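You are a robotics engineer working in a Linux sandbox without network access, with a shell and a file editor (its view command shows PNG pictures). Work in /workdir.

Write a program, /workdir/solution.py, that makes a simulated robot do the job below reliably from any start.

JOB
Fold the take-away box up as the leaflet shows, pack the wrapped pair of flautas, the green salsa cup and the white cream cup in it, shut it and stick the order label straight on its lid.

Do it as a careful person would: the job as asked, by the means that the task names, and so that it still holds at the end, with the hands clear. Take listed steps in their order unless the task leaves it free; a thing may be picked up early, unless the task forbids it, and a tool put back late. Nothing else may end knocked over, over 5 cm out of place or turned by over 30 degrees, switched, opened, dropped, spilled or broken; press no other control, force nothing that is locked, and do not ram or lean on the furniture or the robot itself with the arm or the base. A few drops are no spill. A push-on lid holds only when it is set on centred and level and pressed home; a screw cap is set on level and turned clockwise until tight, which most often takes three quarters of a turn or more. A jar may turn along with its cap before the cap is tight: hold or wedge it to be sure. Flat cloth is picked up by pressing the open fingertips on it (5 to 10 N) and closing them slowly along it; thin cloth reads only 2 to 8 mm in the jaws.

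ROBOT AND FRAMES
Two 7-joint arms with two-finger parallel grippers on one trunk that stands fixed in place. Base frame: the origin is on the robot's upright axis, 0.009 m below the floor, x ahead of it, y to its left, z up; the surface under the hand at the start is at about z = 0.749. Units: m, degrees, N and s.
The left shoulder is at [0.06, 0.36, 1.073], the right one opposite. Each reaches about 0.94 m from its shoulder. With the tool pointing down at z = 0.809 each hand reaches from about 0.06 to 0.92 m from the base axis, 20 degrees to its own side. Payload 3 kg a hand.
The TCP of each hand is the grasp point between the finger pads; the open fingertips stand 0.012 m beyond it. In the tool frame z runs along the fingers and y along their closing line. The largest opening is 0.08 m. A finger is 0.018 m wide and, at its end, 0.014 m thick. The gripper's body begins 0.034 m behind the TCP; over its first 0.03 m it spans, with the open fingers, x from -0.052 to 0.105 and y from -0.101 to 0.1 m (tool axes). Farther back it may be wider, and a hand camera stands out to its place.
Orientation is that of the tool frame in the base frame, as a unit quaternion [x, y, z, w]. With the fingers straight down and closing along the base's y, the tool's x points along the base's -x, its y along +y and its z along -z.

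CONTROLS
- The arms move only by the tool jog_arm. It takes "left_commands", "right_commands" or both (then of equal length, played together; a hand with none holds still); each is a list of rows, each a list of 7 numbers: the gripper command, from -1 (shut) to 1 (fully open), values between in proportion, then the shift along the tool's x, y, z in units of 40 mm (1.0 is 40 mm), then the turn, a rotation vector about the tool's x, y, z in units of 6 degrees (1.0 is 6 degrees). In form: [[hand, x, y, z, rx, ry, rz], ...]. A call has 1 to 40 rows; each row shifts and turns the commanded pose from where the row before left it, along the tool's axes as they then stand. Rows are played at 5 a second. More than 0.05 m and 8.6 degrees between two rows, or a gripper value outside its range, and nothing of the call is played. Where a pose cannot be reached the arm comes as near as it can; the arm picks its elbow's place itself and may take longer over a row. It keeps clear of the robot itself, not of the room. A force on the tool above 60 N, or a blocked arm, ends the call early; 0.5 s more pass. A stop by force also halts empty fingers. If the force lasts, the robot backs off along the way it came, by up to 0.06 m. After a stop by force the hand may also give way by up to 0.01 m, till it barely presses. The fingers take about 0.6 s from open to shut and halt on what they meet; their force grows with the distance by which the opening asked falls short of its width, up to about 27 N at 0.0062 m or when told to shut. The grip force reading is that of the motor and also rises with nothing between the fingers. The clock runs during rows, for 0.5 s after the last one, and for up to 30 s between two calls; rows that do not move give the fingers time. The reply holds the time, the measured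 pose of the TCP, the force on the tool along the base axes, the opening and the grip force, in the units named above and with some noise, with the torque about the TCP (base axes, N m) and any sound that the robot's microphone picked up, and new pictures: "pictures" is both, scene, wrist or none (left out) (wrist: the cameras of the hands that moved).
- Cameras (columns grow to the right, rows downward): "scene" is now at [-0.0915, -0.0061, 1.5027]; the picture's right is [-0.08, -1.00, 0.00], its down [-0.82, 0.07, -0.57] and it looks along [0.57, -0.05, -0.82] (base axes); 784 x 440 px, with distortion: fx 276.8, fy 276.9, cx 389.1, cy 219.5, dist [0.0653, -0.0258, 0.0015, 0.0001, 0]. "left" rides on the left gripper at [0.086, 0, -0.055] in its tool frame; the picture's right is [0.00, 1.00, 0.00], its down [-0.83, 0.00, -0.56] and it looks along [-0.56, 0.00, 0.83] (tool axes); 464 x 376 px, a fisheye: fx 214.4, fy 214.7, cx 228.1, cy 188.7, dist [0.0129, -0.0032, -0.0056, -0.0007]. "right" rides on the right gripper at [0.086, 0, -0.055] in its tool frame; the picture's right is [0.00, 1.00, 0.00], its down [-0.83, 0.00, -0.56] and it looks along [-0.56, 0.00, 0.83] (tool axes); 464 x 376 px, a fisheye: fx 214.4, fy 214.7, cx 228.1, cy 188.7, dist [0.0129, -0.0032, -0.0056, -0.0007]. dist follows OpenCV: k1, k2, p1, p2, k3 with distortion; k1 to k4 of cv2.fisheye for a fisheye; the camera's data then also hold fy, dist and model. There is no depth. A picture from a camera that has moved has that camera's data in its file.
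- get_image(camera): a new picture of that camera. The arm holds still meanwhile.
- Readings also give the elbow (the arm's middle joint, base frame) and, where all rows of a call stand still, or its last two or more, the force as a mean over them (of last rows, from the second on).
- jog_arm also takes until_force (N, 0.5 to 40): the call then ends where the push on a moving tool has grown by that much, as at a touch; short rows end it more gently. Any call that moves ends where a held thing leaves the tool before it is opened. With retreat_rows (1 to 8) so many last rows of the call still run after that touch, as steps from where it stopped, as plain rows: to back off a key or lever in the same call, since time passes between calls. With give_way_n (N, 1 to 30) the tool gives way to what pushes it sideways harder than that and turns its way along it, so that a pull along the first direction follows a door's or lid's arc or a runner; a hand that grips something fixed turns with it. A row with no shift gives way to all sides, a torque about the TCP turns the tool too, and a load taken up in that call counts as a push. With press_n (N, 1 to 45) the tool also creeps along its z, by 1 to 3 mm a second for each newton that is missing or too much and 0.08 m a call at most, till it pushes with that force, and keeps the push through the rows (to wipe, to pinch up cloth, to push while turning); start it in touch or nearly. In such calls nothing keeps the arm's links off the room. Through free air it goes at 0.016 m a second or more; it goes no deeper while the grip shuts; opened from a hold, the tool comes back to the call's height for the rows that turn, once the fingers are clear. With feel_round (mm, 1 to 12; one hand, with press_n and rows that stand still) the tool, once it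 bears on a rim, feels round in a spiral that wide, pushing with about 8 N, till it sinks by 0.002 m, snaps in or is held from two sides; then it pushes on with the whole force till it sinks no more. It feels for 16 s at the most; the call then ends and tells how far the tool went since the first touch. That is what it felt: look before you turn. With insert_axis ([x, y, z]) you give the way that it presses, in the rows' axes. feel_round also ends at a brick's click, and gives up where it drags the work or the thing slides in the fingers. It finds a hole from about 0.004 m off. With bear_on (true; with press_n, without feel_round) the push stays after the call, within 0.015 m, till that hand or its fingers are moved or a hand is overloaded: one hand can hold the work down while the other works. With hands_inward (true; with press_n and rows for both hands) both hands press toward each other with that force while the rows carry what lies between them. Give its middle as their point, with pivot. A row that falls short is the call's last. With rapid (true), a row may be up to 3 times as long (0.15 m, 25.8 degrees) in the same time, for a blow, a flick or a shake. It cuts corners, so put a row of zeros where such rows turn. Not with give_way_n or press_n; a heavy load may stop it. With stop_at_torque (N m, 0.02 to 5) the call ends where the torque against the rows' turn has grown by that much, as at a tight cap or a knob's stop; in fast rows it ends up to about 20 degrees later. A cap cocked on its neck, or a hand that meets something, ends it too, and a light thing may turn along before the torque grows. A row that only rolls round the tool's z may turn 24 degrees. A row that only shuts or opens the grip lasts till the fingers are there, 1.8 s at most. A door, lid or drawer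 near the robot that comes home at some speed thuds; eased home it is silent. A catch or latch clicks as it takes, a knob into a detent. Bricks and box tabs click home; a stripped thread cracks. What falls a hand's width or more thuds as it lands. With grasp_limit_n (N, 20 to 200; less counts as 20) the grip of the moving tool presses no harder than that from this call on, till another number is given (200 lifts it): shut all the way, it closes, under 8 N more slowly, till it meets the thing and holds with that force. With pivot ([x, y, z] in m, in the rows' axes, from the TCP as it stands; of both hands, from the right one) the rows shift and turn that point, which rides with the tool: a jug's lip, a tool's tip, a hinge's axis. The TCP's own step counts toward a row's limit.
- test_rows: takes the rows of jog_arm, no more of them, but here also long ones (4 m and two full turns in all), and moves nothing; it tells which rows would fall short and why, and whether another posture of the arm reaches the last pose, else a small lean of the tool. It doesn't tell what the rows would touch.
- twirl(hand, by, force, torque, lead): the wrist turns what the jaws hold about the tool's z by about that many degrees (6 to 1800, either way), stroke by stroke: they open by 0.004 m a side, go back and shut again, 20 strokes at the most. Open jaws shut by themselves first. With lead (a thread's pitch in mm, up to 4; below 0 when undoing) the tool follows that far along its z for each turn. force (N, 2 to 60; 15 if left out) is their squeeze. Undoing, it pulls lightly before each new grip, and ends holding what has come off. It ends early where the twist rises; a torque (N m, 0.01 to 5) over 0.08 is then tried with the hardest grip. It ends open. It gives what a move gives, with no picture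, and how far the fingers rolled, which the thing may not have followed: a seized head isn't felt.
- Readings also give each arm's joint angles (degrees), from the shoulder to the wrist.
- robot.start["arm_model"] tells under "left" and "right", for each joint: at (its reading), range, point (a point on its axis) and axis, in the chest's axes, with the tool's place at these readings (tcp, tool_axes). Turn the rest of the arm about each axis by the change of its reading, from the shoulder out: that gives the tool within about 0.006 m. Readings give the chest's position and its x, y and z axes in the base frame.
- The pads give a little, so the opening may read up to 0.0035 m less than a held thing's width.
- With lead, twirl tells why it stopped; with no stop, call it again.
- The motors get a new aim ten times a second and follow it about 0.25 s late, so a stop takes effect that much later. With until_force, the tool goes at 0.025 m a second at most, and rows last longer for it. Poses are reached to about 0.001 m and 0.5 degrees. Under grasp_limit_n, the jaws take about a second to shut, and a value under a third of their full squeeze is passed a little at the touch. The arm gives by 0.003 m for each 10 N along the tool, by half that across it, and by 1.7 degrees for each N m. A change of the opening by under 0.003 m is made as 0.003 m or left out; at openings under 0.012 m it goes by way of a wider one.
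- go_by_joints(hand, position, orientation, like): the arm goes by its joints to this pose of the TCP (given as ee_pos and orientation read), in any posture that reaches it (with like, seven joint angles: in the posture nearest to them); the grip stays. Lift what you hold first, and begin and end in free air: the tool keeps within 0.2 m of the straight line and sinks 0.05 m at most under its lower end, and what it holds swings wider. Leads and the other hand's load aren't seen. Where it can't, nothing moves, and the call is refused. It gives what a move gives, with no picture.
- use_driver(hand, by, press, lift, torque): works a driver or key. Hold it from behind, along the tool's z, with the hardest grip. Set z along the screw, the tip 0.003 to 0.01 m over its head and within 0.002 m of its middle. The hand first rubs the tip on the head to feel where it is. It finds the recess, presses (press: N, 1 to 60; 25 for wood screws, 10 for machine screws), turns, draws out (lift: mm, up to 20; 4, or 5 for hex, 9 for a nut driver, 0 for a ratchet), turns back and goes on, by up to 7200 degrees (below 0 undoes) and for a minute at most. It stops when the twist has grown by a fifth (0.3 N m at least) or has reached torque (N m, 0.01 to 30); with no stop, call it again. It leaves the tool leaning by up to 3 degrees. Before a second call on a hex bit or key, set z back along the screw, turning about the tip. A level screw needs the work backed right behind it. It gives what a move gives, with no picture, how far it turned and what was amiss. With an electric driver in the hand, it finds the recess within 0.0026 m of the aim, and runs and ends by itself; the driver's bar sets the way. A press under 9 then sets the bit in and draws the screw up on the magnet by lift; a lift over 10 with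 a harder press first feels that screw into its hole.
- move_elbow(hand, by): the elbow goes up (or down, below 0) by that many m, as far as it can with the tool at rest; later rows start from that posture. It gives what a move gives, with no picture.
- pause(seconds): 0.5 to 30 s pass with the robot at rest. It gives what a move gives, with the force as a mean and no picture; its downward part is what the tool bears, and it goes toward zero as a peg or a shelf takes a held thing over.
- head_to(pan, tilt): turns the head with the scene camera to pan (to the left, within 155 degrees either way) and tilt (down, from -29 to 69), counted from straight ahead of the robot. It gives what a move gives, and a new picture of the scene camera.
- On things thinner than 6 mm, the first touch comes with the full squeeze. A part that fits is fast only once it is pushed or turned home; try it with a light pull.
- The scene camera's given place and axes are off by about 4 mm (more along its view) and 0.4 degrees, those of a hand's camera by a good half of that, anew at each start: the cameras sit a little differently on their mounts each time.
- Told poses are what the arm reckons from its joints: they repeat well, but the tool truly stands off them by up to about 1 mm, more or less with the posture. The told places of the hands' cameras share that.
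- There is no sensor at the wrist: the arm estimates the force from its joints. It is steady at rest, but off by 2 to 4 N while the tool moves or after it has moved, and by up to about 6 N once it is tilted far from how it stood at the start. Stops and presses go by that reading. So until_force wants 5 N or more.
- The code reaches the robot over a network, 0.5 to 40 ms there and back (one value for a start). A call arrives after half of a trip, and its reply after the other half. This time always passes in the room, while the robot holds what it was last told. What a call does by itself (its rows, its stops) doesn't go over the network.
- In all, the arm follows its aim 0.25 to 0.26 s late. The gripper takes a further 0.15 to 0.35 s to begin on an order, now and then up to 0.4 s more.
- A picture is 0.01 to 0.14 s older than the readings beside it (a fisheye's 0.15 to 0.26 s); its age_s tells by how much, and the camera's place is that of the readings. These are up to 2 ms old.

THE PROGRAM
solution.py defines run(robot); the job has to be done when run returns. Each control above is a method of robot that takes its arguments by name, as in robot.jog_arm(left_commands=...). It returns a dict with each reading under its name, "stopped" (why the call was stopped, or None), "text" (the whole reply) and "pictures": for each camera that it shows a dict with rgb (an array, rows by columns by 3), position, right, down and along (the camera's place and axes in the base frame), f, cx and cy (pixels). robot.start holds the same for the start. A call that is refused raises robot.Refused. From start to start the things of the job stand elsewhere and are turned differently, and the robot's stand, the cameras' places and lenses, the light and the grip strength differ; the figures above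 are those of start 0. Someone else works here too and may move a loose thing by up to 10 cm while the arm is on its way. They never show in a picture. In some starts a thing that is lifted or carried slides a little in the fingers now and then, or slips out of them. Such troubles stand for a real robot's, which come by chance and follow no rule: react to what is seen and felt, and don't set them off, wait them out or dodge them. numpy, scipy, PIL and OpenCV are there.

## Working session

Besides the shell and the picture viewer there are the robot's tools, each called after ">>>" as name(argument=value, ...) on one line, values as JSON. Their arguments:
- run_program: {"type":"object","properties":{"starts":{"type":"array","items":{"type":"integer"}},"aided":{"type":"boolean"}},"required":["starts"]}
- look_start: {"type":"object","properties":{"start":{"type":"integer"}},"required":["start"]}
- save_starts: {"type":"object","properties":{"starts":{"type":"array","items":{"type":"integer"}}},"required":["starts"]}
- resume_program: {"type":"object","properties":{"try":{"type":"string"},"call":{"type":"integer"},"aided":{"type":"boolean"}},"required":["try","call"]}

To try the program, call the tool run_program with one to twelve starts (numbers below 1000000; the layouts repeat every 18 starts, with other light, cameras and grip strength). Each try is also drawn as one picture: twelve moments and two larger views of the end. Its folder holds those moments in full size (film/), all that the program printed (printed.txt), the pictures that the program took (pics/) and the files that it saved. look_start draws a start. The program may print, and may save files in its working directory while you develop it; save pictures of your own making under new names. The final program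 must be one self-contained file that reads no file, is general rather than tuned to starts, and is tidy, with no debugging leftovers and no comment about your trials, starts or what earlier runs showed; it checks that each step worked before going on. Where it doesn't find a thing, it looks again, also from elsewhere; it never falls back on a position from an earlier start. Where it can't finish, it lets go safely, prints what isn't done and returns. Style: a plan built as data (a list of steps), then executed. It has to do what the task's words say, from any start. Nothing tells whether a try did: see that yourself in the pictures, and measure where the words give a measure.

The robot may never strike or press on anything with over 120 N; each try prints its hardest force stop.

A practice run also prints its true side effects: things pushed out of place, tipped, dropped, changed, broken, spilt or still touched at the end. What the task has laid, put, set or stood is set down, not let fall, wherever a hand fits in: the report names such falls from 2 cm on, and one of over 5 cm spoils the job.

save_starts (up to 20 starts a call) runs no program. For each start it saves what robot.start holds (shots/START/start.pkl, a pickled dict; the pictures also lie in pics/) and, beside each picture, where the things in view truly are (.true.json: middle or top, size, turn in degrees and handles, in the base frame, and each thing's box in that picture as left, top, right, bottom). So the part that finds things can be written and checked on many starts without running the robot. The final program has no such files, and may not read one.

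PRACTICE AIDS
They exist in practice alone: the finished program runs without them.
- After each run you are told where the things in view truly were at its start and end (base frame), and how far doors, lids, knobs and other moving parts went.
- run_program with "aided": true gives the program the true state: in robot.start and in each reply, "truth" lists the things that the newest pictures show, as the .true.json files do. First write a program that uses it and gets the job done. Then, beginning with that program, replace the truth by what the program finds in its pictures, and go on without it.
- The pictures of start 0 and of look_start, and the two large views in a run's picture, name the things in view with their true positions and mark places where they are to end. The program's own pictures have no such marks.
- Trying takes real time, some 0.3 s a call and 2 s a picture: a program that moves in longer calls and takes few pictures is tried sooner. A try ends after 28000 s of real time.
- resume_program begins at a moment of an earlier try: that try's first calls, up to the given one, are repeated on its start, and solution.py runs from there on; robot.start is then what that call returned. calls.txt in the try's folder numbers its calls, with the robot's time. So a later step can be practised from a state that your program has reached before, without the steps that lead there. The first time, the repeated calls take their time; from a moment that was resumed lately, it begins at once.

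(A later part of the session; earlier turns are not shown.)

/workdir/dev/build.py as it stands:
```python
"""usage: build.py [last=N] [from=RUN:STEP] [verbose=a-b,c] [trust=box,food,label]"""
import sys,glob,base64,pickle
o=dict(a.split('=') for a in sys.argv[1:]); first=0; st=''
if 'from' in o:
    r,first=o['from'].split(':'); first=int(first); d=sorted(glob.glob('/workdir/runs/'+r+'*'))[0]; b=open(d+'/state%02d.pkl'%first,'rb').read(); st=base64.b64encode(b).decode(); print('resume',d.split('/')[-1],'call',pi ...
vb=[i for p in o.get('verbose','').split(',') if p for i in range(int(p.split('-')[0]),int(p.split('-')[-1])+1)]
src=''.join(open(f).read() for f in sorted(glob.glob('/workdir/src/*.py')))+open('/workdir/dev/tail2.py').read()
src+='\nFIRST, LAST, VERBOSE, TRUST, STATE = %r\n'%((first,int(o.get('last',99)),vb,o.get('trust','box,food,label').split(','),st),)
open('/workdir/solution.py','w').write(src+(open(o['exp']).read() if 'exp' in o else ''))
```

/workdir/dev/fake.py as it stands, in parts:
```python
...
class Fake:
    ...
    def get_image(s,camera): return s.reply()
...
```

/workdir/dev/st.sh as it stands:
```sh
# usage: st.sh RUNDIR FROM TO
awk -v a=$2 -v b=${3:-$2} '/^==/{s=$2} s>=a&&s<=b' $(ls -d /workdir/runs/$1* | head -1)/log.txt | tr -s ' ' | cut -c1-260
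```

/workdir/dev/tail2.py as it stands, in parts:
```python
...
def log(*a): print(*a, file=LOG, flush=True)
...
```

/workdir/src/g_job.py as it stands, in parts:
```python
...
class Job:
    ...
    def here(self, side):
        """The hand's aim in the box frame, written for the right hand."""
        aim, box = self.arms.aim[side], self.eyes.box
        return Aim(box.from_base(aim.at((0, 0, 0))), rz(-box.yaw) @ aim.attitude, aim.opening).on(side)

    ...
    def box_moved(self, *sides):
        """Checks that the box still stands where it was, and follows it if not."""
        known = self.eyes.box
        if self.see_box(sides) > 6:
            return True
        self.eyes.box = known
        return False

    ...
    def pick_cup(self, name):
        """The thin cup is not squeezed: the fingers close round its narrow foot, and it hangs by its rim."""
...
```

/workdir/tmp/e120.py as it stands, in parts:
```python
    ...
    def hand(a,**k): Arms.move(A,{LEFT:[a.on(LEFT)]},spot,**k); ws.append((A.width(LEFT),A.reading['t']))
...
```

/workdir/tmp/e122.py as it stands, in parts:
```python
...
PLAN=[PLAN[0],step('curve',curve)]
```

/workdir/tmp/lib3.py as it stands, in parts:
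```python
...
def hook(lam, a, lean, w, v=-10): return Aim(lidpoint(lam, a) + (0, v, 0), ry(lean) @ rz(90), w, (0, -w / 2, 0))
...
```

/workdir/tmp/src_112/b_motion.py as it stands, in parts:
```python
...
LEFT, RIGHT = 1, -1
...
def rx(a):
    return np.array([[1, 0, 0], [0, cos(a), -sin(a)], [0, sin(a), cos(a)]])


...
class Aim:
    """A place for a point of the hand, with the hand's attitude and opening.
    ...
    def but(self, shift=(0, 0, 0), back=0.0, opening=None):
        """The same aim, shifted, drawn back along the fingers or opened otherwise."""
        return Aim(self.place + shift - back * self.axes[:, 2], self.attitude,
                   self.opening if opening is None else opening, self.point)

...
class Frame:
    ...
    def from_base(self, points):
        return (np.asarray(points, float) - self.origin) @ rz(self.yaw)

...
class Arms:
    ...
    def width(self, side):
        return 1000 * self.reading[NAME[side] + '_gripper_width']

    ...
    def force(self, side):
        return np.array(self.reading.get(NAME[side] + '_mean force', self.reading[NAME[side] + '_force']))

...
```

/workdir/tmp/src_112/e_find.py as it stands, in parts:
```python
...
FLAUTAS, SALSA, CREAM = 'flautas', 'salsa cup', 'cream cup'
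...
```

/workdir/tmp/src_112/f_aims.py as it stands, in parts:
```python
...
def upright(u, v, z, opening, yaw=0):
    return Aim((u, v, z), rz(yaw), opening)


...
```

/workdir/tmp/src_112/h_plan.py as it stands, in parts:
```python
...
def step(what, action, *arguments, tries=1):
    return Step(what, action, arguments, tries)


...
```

```bash
cd /workdir && for s in 36 26; do cat runs/122_start$s/f.txt; sort -g runs/122_start$s/g.txt | tr ' \n' '/ '; echo; done
```

```text
72.0 -0.1,0.0 -0.1,0.0 -0.1,0.0 -0.1,0.0 -0.1,0.0 -0.1,0.0 -0.1,0.0 -0.1,0.0 -0.1,0.0 -0.1,0.0 -0.1,0.0 1.0,0.0 1.0,0.0 1.0,0.0 1.0,0.0 1.0,0.0 1.0,0.0 1.0,0.0 1.0,0.0 1.0,0.0 1.0,0.0
72.3 0.1,0.0 0.1,0.0 0.1,0.0 0.1,0.0 0.1,0.0 0.1,0.0 0.1,0.0 0.1,0.0 0.1,0.0 0.1,0.0 0.1,0.0 0.1,0.0 0.1,0.0 0.1,0.0 1.1,0.0 1.1,0.0 1.1,0.0 1.1,0.0 1.1,0.0 1.1,0.0 1.1,0.0
72.3 -0.1,0.0 -0.1,0.0 -0.1,0.0 -0.1,0.0 -0.1,0.0 -0.1,0.0 -0.1,0.0 -0.1,0.0 -0.1,0.0 -0.1,0.0 -0.1,0.0 -0.1,0.0 1.1,0.0 1.1,0.0 1.1,0.0 1.1,0.0 1.1,0.0 1.1,0.0 1.1,0.0 1.1,0.0 1.1,0.0
-0.10/0.10/2.3/0.9/6.4 -0.08/-0.06/2.1/0.4/5.2 -0.05/-0.06/2.1/0.4/5.9 -0.05/-0.06/2.1/0.9/4.6 -0.05/-0.06/2.3/-2.1/23.6 -0.04/-0.02/2.3/0.5/5.4 0.01/-0.06/2.1/-2.1/23.4 0.01/-0.06/2.3/0.6/6.0 0.01/0.02/2.2/0.5/6.1 0.04/-0.02/2.3/0.9/6.7 0.05/-0.02/1.8/-2.1/24.1 0.05/-0.06/2.1/9.9/0.1 0.06/0.08/2.7/-1.1/26.8 0.07/0.00/2.0/-2.2/23.7 0.08/-0.06/2.0/-2.1/23.8 0.10/0.02/2.2/-2.0/23.7 0.10/0.08/2.7/0.9/5.8 0.11/-0.06/2.1/-1.8/24.3 0.13/-0.06/2.0/0.5/5.2 0.14/0.00/2.0/-2.1/23.7 0.16/-0.02/2.4/1.0/5.4 0.18/0.02/2.2/-2.0/23.2 0.19/-0.06/2.3/-1.9/23.7 0.20/-0.02/2.6/-1.6/25.0 0.20/0.10/2.5/1.1/6.3 0.22/-0.02/2.3/1.1/3.2 0.22/-0.06/2.1/1.1/2.6 0.23/0.06/1.8/0.8/2.7 0.25/-0.02/2.3/1.1/2.9 0.25/0.06/2.5/0.8/6.3 0.26/-0.02/2.3/0.9/6.1 0.26/-0.02/2.3/1.1/3.6 0.28/-0.02/2.4/1.2/4.4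 0.28/-0.06/2.3/1.1/3.2 0.28/0.00/2.0/1.0/3.6 0.30/-0.06/2.0/1.1/2.9 0.32/-0.02/2.4/1.4/4.4 0.32/-0.06/2.0/1.3/3.4 0.34/0.00/2.0/1.1/3.1 0.34/0.02/2.2/1.2/3.3 0.34/0.02/2.2/1.2/3.4 0.34/0.02/2.2/1.2/3.7 0.34/0.02/2.2/1.2/3.9 0.34/0.06/2.5/1.3/3.9 0.36/0.06/1.9/1.0/2.9 0.38/0.06/2.3/1.1/3.5 0.40/0.10/2.3/1.1/3.1 0.41/-0.02/2.3/0.9/3.6 0.42/0.02/2.2/1.2/3.1 0.44/-0.14/2.2/1.2/2.9 
72.8 0.2,0.0 0.2,0.0 0.2,0.0 0.2,0.0 0.2,0.0 0.2,0.0 0.2,0.0 0.2,0.0 0.2,0.0 0.2,0.0 0.2,0.0 0.2,0.0 0.2,0.0 0.2,0.0 0.2,0.0 0.2,0.0 1.1,0.0 1.1,0.0 1.1,0.0 1.1,0.0 1.1,0.0
72.8 0.2,0.0 0.2,0.0 0.2,0.0 0.2,0.0 0.2,0.0 0.2,0.0 0.2,0.0 0.2,0.0 0.2,0.0 0.2,0.0 0.2,0.0 0.2,0.0 0.2,0.0 0.2,0.0 1.1,0.0 1.1,0.0 1.1,0.0 1.1,0.0 1.1,0.0 1.1,0.0 1.1,0.0
72.8 -0.1,0.0 -0.1,0.0 -0.1,0.0 -0.1,0.0 -0.1,0.0 -0.1,0.0 -0.1,0.0 -0.1,0.0 -0.1,0.0 -0.1,0.0 -0.1,0.0 1.1,0.0 1.1,0.0 1.1,0.0 1.1,0.0 1.1,0.0 1.1,0.0 1.1,0.0 1.1,0.0 1.1,0.0 1.1,0.0
-0.10/-0.06/1.8/-0.8/9.9 -0.08/0.02/2.7/-2.7/45.4 -0.05/-0.04/2.3/-0.3/9.9 -0.05/-0.10/2.4/-3.0/44.6 -0.05/0.02/2.7/-0.2/10.6 -0.04/0.02/2.7/-2.7/45.4 0.01/-0.06/2.4/-0.2/10.1 0.01/0.00/2.4/0.7/4.6 0.01/0.04/1.9/0.2/2.7 0.04/0.06/2.4/0.7/4.0 0.05/-0.10/2.4/-0.5/9.8 0.05/0.00/2.4/-0.5/10.0 0.06/-0.10/2.4/0.7/3.7 0.07/0.00/2.4/0.7/4.5 0.08/-0.04/2.3/0.6/4.2 0.10/-0.04/2.3/0.6/4.1 0.10/0.04/2.6/0.6/5.0 0.11/0.00/2.4/0.7/4.0 0.13/-0.06/1.7/0.4/2.7 0.14/-0.06/1.7/0.4/2.4 0.16/0.00/2.4/0.7/4.4 0.18/-0.06/2.4/0.7/4.5 0.19/-0.04/2.3/0.6/4.2 0.20/-0.04/2.3/0.6/4.4 0.20/0.06/2.4/0.7/4.6 0.22/-0.06/1.7/0.4/2.1 0.22/0.04/1.9/0.6/3.1 0.23/0.12/1.8/0.5/3.2 0.25/-0.06/1.7/0.4/2.2 0.25/-0.06/1.7/0.4/3.1 0.26/-0.06/1.7/0.4/2.1 0.26/-0.06/1.7/0.4/2.3 0.28/-0.10/2.4/0.7/4.2 0.28/-0.10/2.4/0.7/4.2 0.28/0.02/2.7/0.7/5.6 0.30/0.00/2.4/0.7/4.0 0.32/-0.06/1.7/0.4/2.0 0.32/-0.06/1.7/0.4/2.5 0.34/-0.06/1.7/0.4/2.3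 0.34/-0.06/1.8/0.5/3.0 0.34/0.00/2.4/0.7/4.2 0.34/0.02/1.8/0.5/2.3 0.34/0.02/1.8/0.5/2.6 0.34/0.02/1.8/0.5/2.8 0.36/-0.06/1.7/0.4/2.7 0.38/-0.06/1.7/0.4/2.6 0.40/0.04/1.9/0.6/3.5 0.41/0.02/2.7/0.7/5.4 0.42/0.02/2.7/0.7/5.1 0.44/-0.04/2.3/0.6/3.6 
```

```bash
cd /workdir; python dev/build.py trust= from=118_start24:27 last=27 verbose=27
```

```text
resume 118_start24 call 261
```

>>> resume_program(try="118_start24", call=261, aided=true)

```text
start 24: the program ran to its end; ended at 538 s after 173 calls; force stops 0; side effects: order salsa broken; order salsa was dropped, not set down; green salsa cup was let fall 10 cm into its place; picture: runs/123_start24/film.png
truly, at the start (base frame, m): take-away box middle [0.438, -0.119, 0.732], turned -45.0 degrees; wrapped pair of flautas middle [0.424, 0.421, 0.753], turned -25.0 degrees; take-away box inside top [0.44, -0.116, 0.734], turned -45.0 degrees; green salsa cup middle [0.351, 0.355, 0.752], turned -25.0 degrees; white cream cup middle [0.421, 0.323, 0.752], turned -25.0 degrees; order label middle [0.381, -0.426, 0.806], turned -105.0 degrees; take-away box right back ear middle [0.589, -0.139, 0.732], turned to 0.0 degrees (shut 90.0, open 0.0); take-away box right lid wing middle [0.646, -0.064, 0.732], turned to 0.0 degrees (shut 90.0, open 0.0); take-away box right wall top middle [0.555, -0.234, 0.732], turned to 0.0 degrees (shut 90.0, open 0.0); take-away box right outer wall middle [0.53, -0.21, 0.732], turned to 0.0 degrees (shut 90.0, open 0.0); take-away box right inner wall middle [0.58, -0.258, 0.732], turned to 0.0 degrees (shut 90.0, open 0.0); box leaflet middle [0.855, -0.06, 0.864], turned -82.0 degrees; take-away box back wall middle [0.503, -0.052, 0.732], turned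 to -0.0 degrees (shut 90.0, open 0.0); take-away box lid middle [0.567, 0.013, 0.732], turned to 0.0 degrees (shut 90.0, open 0.0); pink prep board middle [0.402, 0.374, 0.735], turned -25.0 degrees; striped tortilla cloth middle [0.652, 0.457, 0.749], its own corners [[0.755, 0.413, 0.735], [0.709, 0.497, 0.738], [0.602, 0.433, 0.739], [0.689, 0.45, 0.753]], 19% lying open
truly, at the end (base frame, m): take-away box middle [0.436, -0.019, 0.732], turned -89.0 degrees; wrapped pair of flautas middle [0.471, -0.02, 0.747], turned -89.0 degrees; take-away box inside top [0.44, -0.019, 0.734], turned -89.0 degrees; green salsa cup middle [0.417, 0.028, 0.752], turned 15.0 degrees; white cream cup middle [0.421, 0.323, 0.752], turned -25.0 degrees; order label middle [0.381, -0.426, 0.806], turned -105.0 degrees; take-away box right wall top middle [0.437, -0.114, 0.796], turned to 83.7 degrees (shut 90.0, open 0.0); take-away box right lid wing middle [0.539, -0.108, 0.847], turned to 81.6 degrees (shut 90.0, open 0.0); take-away box right outer wall middle [0.437, -0.118, 0.764], turned to 89.6 degrees (shut 90.0, open 0.0); take-away box right inner wall middle [0.437, -0.111, 0.765], turned to 95.6 degrees (shut 90.0, open 0.0); take-away box right back ear middle [0.471, -0.114, 0.763], turned to 89.5 degrees (shut 90.0, open 0.0); pink prep board middle [0.402, 0.374, 0.735], turned -25.0 degrees; take-away box left wall top middle [0.434, 0.076, 0.796], turned to 83.9 degrees (shut 90.0, open 0.0); take-away box left lid wing middle [0.537, 0.072, 0.847], turned to 82.4 degrees (shut 90.0, open 0.0); label feeder middle [0.406, -0.433, 0.768], turned -105.0 degrees; take-away box left outer wall middle [0.434, 0.079, 0.764], turned to 89.6 degrees (shut 90.0, open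 0.0)
truly, parts that move: take-away box right back ear turns from 90 (shut) to 0 (open) degrees: 0 at the start, 0 to 129.5 on the way, 89.5 at the end; take-away box right lid wing turns from 90 (shut) to 0 (open) degrees: 0 at the start, -0.3 to 146 on the way, 81.6 at the end; take-away box right wall top turns from 90 (shut) to 0 (open) degrees: 0 at the start, -0.1 to 99.2 on the way, 83.7 at the end; take-away box right outer wall turns from 90 (shut) to 0 (open) degrees: 0 at the start, -0.1 to 91 on the way, 89.6 at the end; take-away box right inner wall turns from 90 (shut) to 0 (open) degrees: 0 at the start, -0.1 to 107.5 on the way, 95.6 at the end; take-away box back wall turns from 90 (shut) to 0 (open) degrees: -0 at the start, -0 to 133.9 on the way, 89.5 at the end; take-away box lid turns from 90 (shut) to 0 (open) degrees: 0 at the start, -99.7 to 3.7 on the way, -58.4 at the end; take-away box right front ear turns from 90 (shut) to 0 (open) degrees: -0 at the start, -0 to 141.4 on the way, 89.5 at the end
Trying to pack the salsa cup: the salsa cup is not in the box
Trying to pack the salsa cup: the salsa cup is not to be seen
Trying to pack the salsa cup: the salsa cup is not to be seen
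Trying to pack the salsa cup: the salsa cup is not to be seen
```

```bash
cd /workdir && sh dev/st.sh 123 27 | sed -E 's/ (BW|L|[LR][A-Z][A-Z])=-?[0-9]+//g' | sed -n 18,42p
```

```text
 t431 L[0 0 1] w73.9 :: box[-0 1 1] y-0 t0 flaut[34 -1 16] y-0 t0
 t432 L[0 0 1] w69.9 :: box[-0 1 1] y-0 t0 flaut[34 -1 16] y-0 t0
 t434 L[0 0 1] w67.0 :: box[-0 1 1] y-0 t0 flaut[34 -1 16] y-0 t0
 t435 L[0 0 1] w71.9 :: box[-0 1 1] y-0 t0 flaut[34 -1 16] y-0 t0
 t436 L[0 0 1] w67.9 :: box[-0 1 1] y-0 t0 flaut[34 -1 16] y-0 t0
 t438 L[0 0 1] w53.9 :: box[-0 1 1] y-0 t0 flaut[34 -1 16] y-0 t0
 t438 L[0 0 9] w53.9 :: box[-0 1 1] y-0 t0 flaut[34 -1 16] y-0 t0
 t440 L[0 0 105] w53.9 :: box[-0 1 1] y-0 t0 flaut[34 -1 16] y-0 t0
 look 3 left box[-0 1 1] y-0 t0 flaut[34 -1 16] y-0 t0
 salsa cup None 
 t444 L[-24 -30 100] w53.9 :: box[-0 1 1] y-0 t0 flaut[34 -1 16] y-0 t0 salsa[-20 -32 110] y-84 t0
 look 4 right box[-0 1 1] y-0 t0 flaut[34 -1 16] y-0 t0 salsa[-20 -31 111] y-84 t0
 box [436 -20 1] moved 1 err [-0.3 -1. -0.2] 
 t447 L[-24 -30 40] w53.9 :: box[-0 1 1] y-0 t0 flaut[34 -1 16] y-0 t0 salsa[-21 -30 51] y-84 t1
 t449 L[-24 -34 12] w53.9 :: box[-0 1 1] y-0 t0 flaut[34 -1 16] y-0 t0 salsa[-21 -33 23] y-84 t10
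 t451 L[-24 -34 12] w64.1 :: box[-0 1 1] y-0 t0 flaut[34 -1 16] y-0 t0 salsa[-21 -28 17] y-84 t1
 t452 L[-24 -34 40] w64.1 :: box[-0 1 1] y-0 t0 flaut[34 -1 16] y-0 t0 salsa[-22 -27 45] y-84 t2
 t455 L[-24 26 40] w38.6 g44 heard: crack :: box[-0 1 1] y-0 t0 flaut[34 -1 16] y-0 t0 salsa[-22 27 45] y-81 t11
 t457 L[-24 -4 22] w34.8 g46 :: box[-0 1 1] y-0 t0 flaut[34 -1 16] y-0 t0 salsa[-22 -3 27] y-81 t11
 t458 L[-24 10 50] w34.8 g46 :: box[-0 1 1] y-0 t0 flaut[34 -1 16] y-0 t0 salsa[-22 12 55] y-81 t11
 t460 L[-24 10 110] w34.8 g46 :: box[-0 1 1] y-0 t0 flaut[34 -1 16] y-0 t0 salsa[-22 12 115] y-81 t11
 t461 L[0 0 130] w79.5 :: box[-0 1 1] y-0 t0 flaut[35 -1 16] y-0 t0 salsa[-19 48 21] y-76 t78
 look 5 left box[-0 1 1] y-0 t0 flaut[35 -1 16] y-0 t0 salsa[-18 48 21] y-76 t78
 salsa cup None 
 t465 L[-10 0 115] w79.5 :: box[-0 1 1] y-0 t0 flaut[35 -1 16] y-0 t0 salsa[-18 48 21] y-76 t78
```

```bash
cd /workdir && cat > tmp/e124.py <<'E'
def probe(job):
    A = job.arms; v = 30
    job.pick_cup(SALSA)
    hand, (width, grip, _) = job.hand(LEFT), job.load
    def show(tag):
        job.robot.T = {}; job.robot.get_image(camera='left'); t = job.robot.T.get('green salsa cup')
        log('   >', tag, 'w %.1f' % A.width(LEFT), t and (job.eyes.box.from_base(1000 * np.array(t['centre'])), t['tilt']), A.force(LEFT))
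    down = Aim((-24, v + 4 * np.sign(v), 12.5), rx(9 * np.sign(v)), grip)
    hand(upright(-30, -200, 108, grip), upright(-24, v, 100, grip), speed=150)
    job.box_moved(RIGHT)
    hand(upright(-24, v, 40, grip), speed=60)
    hand(down, speed=20, until_force=8)
    down = job.here(LEFT)
    hand(down.but(opening=width + 7), wait=4); show('open')
    job.robot.get_image(camera='right')
    for lean, z in ((6, 16), (3, 19), (0, 22), (-3, 26), (-6, 29), (-9, 33), (-12, 36), (-15, 40), (-20, 46)):
        hand(Aim((-24, 34, z), rx(lean), width + 7), speed=30); show(lean)
PLAN[27] = step('probe', probe)
E
python dev/build.py trust= from=118_start24:27 last=27 exp=tmp/e124.py; grep -l crack runs/07[45]*/* 2>/dev/null | head; grep -h -B2 -A1 crack runs/07[45]*/printed.txt runs/07[45]*/log.txt 2>/dev/null | cut -c1-200 | head -20
```

```text
resume 118_start24 call 261
runs/074_start12/solution.py
runs/074_start13/solution.py
runs/074_start3/solution.py
runs/075_start3/solution.py
```

>>> resume_program(try="118_start24", call=261, aided=true)

```text
start 24: the program ran to its end; ended at 457 s after 50 calls; force stops 0; side effects: order box right inner is still touched; picture: runs/124_start24/film.png
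truly, at the start (base frame, m): take-away box middle [0.438, -0.119, 0.732], turned -45.0 degrees; wrapped pair of flautas middle [0.424, 0.421, 0.753], turned -25.0 degrees; take-away box inside top [0.44, -0.116, 0.734], turned -45.0 degrees; green salsa cup middle [0.351, 0.355, 0.752], turned -25.0 degrees; white cream cup middle [0.421, 0.323, 0.752], turned -25.0 degrees; order label middle [0.381, -0.426, 0.806], turned -105.0 degrees; take-away box right back ear middle [0.589, -0.139, 0.732], turned to 0.0 degrees (shut 90.0, open 0.0); take-away box right lid wing middle [0.646, -0.064, 0.732], turned to 0.0 degrees (shut 90.0, open 0.0); take-away box right wall top middle [0.555, -0.234, 0.732], turned to 0.0 degrees (shut 90.0, open 0.0); take-away box right outer wall middle [0.53, -0.21, 0.732], turned to 0.0 degrees (shut 90.0, open 0.0); take-away box right inner wall middle [0.58, -0.258, 0.732], turned to 0.0 degrees (shut 90.0, open 0.0); box leaflet middle [0.855, -0.06, 0.864], turned -82.0 degrees; take-away box back wall middle [0.503, -0.052, 0.732], turned to -0.0 degrees (shut 90.0, open 0.0); take-away box lid middle [0.567, 0.013, 0.732], turned to 0.0 degrees (shut 90.0, open 0.0); pink prep board middle [0.402, 0.374, 0.735], turned -25.0 degrees; striped tortilla cloth middle [0.652, 0.457, 0.749], its own corners [[0.755, 0.413, 0.735], [0.709, 0.497, 0.738], [0.602, 0.433, 0.739], [0.689, 0.45, 0.753]], 19% lying open
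truly, at the end (base frame, m): take-away box middle [0.434, -0.028, 0.732], turned -87.0 degrees; wrapped pair of flautas middle [0.468, -0.027, 0.747], turned -87.0 degrees; green salsa cup middle [0.417, -0.05, 0.776], turned 7.0 degrees; white cream cup middle [0.421, 0.323, 0.752], turned -25.0 degrees; order label middle [0.381, -0.426, 0.806], turned -105.0 degrees; take-away box front wall middle [0.372, -0.032, 0.764], turned to 89.6 degrees (shut 90.0, open 0.0); take-away box right inner wall middle [0.438, -0.12, 0.765], turned to 95.6 degrees (shut 90.0, open 0.0); take-away box right wall top middle [0.439, -0.123, 0.796], turned to 83.7 degrees (shut 90.0, open 0.0); take-away box right outer wall middle [0.439, -0.127, 0.764], turned to 89.6 degrees (shut 90.0, open 0.0); take-away box back wall middle [0.495, -0.025, 0.764], turned to 89.5 degrees (shut 90.0, open 0.0); take-away box left inner wall middle [0.429, 0.063, 0.765], turned to 95.4 degrees (shut 90.0, open 0.0); take-away box left wall top middle [0.428, 0.067, 0.796], turned to 83.9 degrees (shut 90.0, open 0.0); take-away box left outer wall middle [0.428, 0.07, 0.764], turned to 89.6 degrees (shut 90.0, open 0.0); take-away box lid middle [0.546, -0.022, 0.827], turned to -57.9 degrees (shut 90.0, open 0.0); take-away box right lid wing middle [0.54, -0.113, 0.847], turned to 81.5 degrees (shut 90.0, open 0.0); take-away box left lid wing middle [0.53, 0.067, 0.847], turned to 82.3 degrees (shut 90.0, open 0.0)
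truly, parts that move: take-away box right back ear turns from 90 (shut) to 0 (open) degrees: 0 at the start, 0 to 89.5 on the way, 89.5 at the end; take-away box right lid wing turns from 90 (shut) to 0 (open) degrees: 0 at the start, 0 to 81.6 on the way, 81.5 at the end; take-away box right wall top turns from 90 (shut) to 0 (open) degrees: 0 at the start, 0 to 83.7 on the way, 83.7 at the end; take-away box right outer wall turns from 90 (shut) to 0 (open) degrees: 0 at the start, 0 to 89.6 on the way, 89.6 at the end; take-away box right inner wall turns from 90 (shut) to 0 (open) degrees: 0 at the start, 0 to 95.6 on the way, 95.6 at the end; take-away box back wall turns from 90 (shut) to 0 (open) degrees: -0 at the start, -0 to 89.5 on the way, 89.5 at the end; take-away box lid turns from 90 (shut) to 0 (open) degrees: 0 at the start, -58.4 to 0 on the way, -57.9 at the end; take-away box left wall top turns from 90 (shut) to 0 (open) degrees: 83.9 at the start, 83.9 to 83.9 on the way, 83.9 at the end
```

```bash
cd /workdir && grep -E " > |TROUBLE|heard" runs/124*/log.txt; ls runs/124*/pics | grep png | tr '\n' ' '
```

```text
   > open w 64.1 (array([-19.7, -27.8,  16.8]), 2) [1.6 0.6 1.4]
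   > 6 w 64.1 (array([-19.7, -27.8,  20.8]), 5) [ 1.9  0.7 -2.3]
   > 3 w 63.8 (array([-19.8, -28.8,  24.8]), 8) [ 1.8  1.5 -2.2]
   > 0 w 63.8 (array([-19.8, -28.8,  27.8]), 11) [ 1.3  2.4 -0.7]
   > -3 w 64.1 (array([-19.8, -28.8,  31.8]), 14) [ 1.8  2.2 -1.5]
   > -6 w 64.1 (array([-19.8, -28.8,  35.8]), 17) [ 1.   1.5 -1.3]
   > -9 w 63.8 (array([-19.8, -28.8,  39.8]), 20) [ 0.4  1.1 -1.4]
   > -12 w 64.1 (array([-20.8, -29.8,  42.8]), 23) [ 0.6  2.6 -1.8]
   > -15 w 63.8 (array([-20.8, -29.8,  44.8]), 24) [ 0.5  2.4 -2.1]
   > -20 w 64.1 (array([-19.8, -29.8,  44.8]), 25) [-1.   1.8 -0.7]
306_left.png 309_left.png 312_left.png 327_left.png 330_right.png 334_left.png 335_right.png 337_left.png 339_left.png 341_left.png 343_left.png 345_left.png 347_left.png 349_left.png 351_left.png 353_left.png 
```

```bash
cd /workdir && python - <<'E'
from PIL import Image
d='runs/124_start24/pics/'
ims=[Image.open(d+n).crop((112,90,352,300)).resize((600,525),Image.LANCZOS) for n in ('327_left.png','334_left.png','349_left.png')]
o=Image.new('RGB',(1800,525))
for i,m in enumerate(ims): o.paste(m,(600*i,0))
o.save('tmp/hook.png')
E
```

```text
(no output)
```

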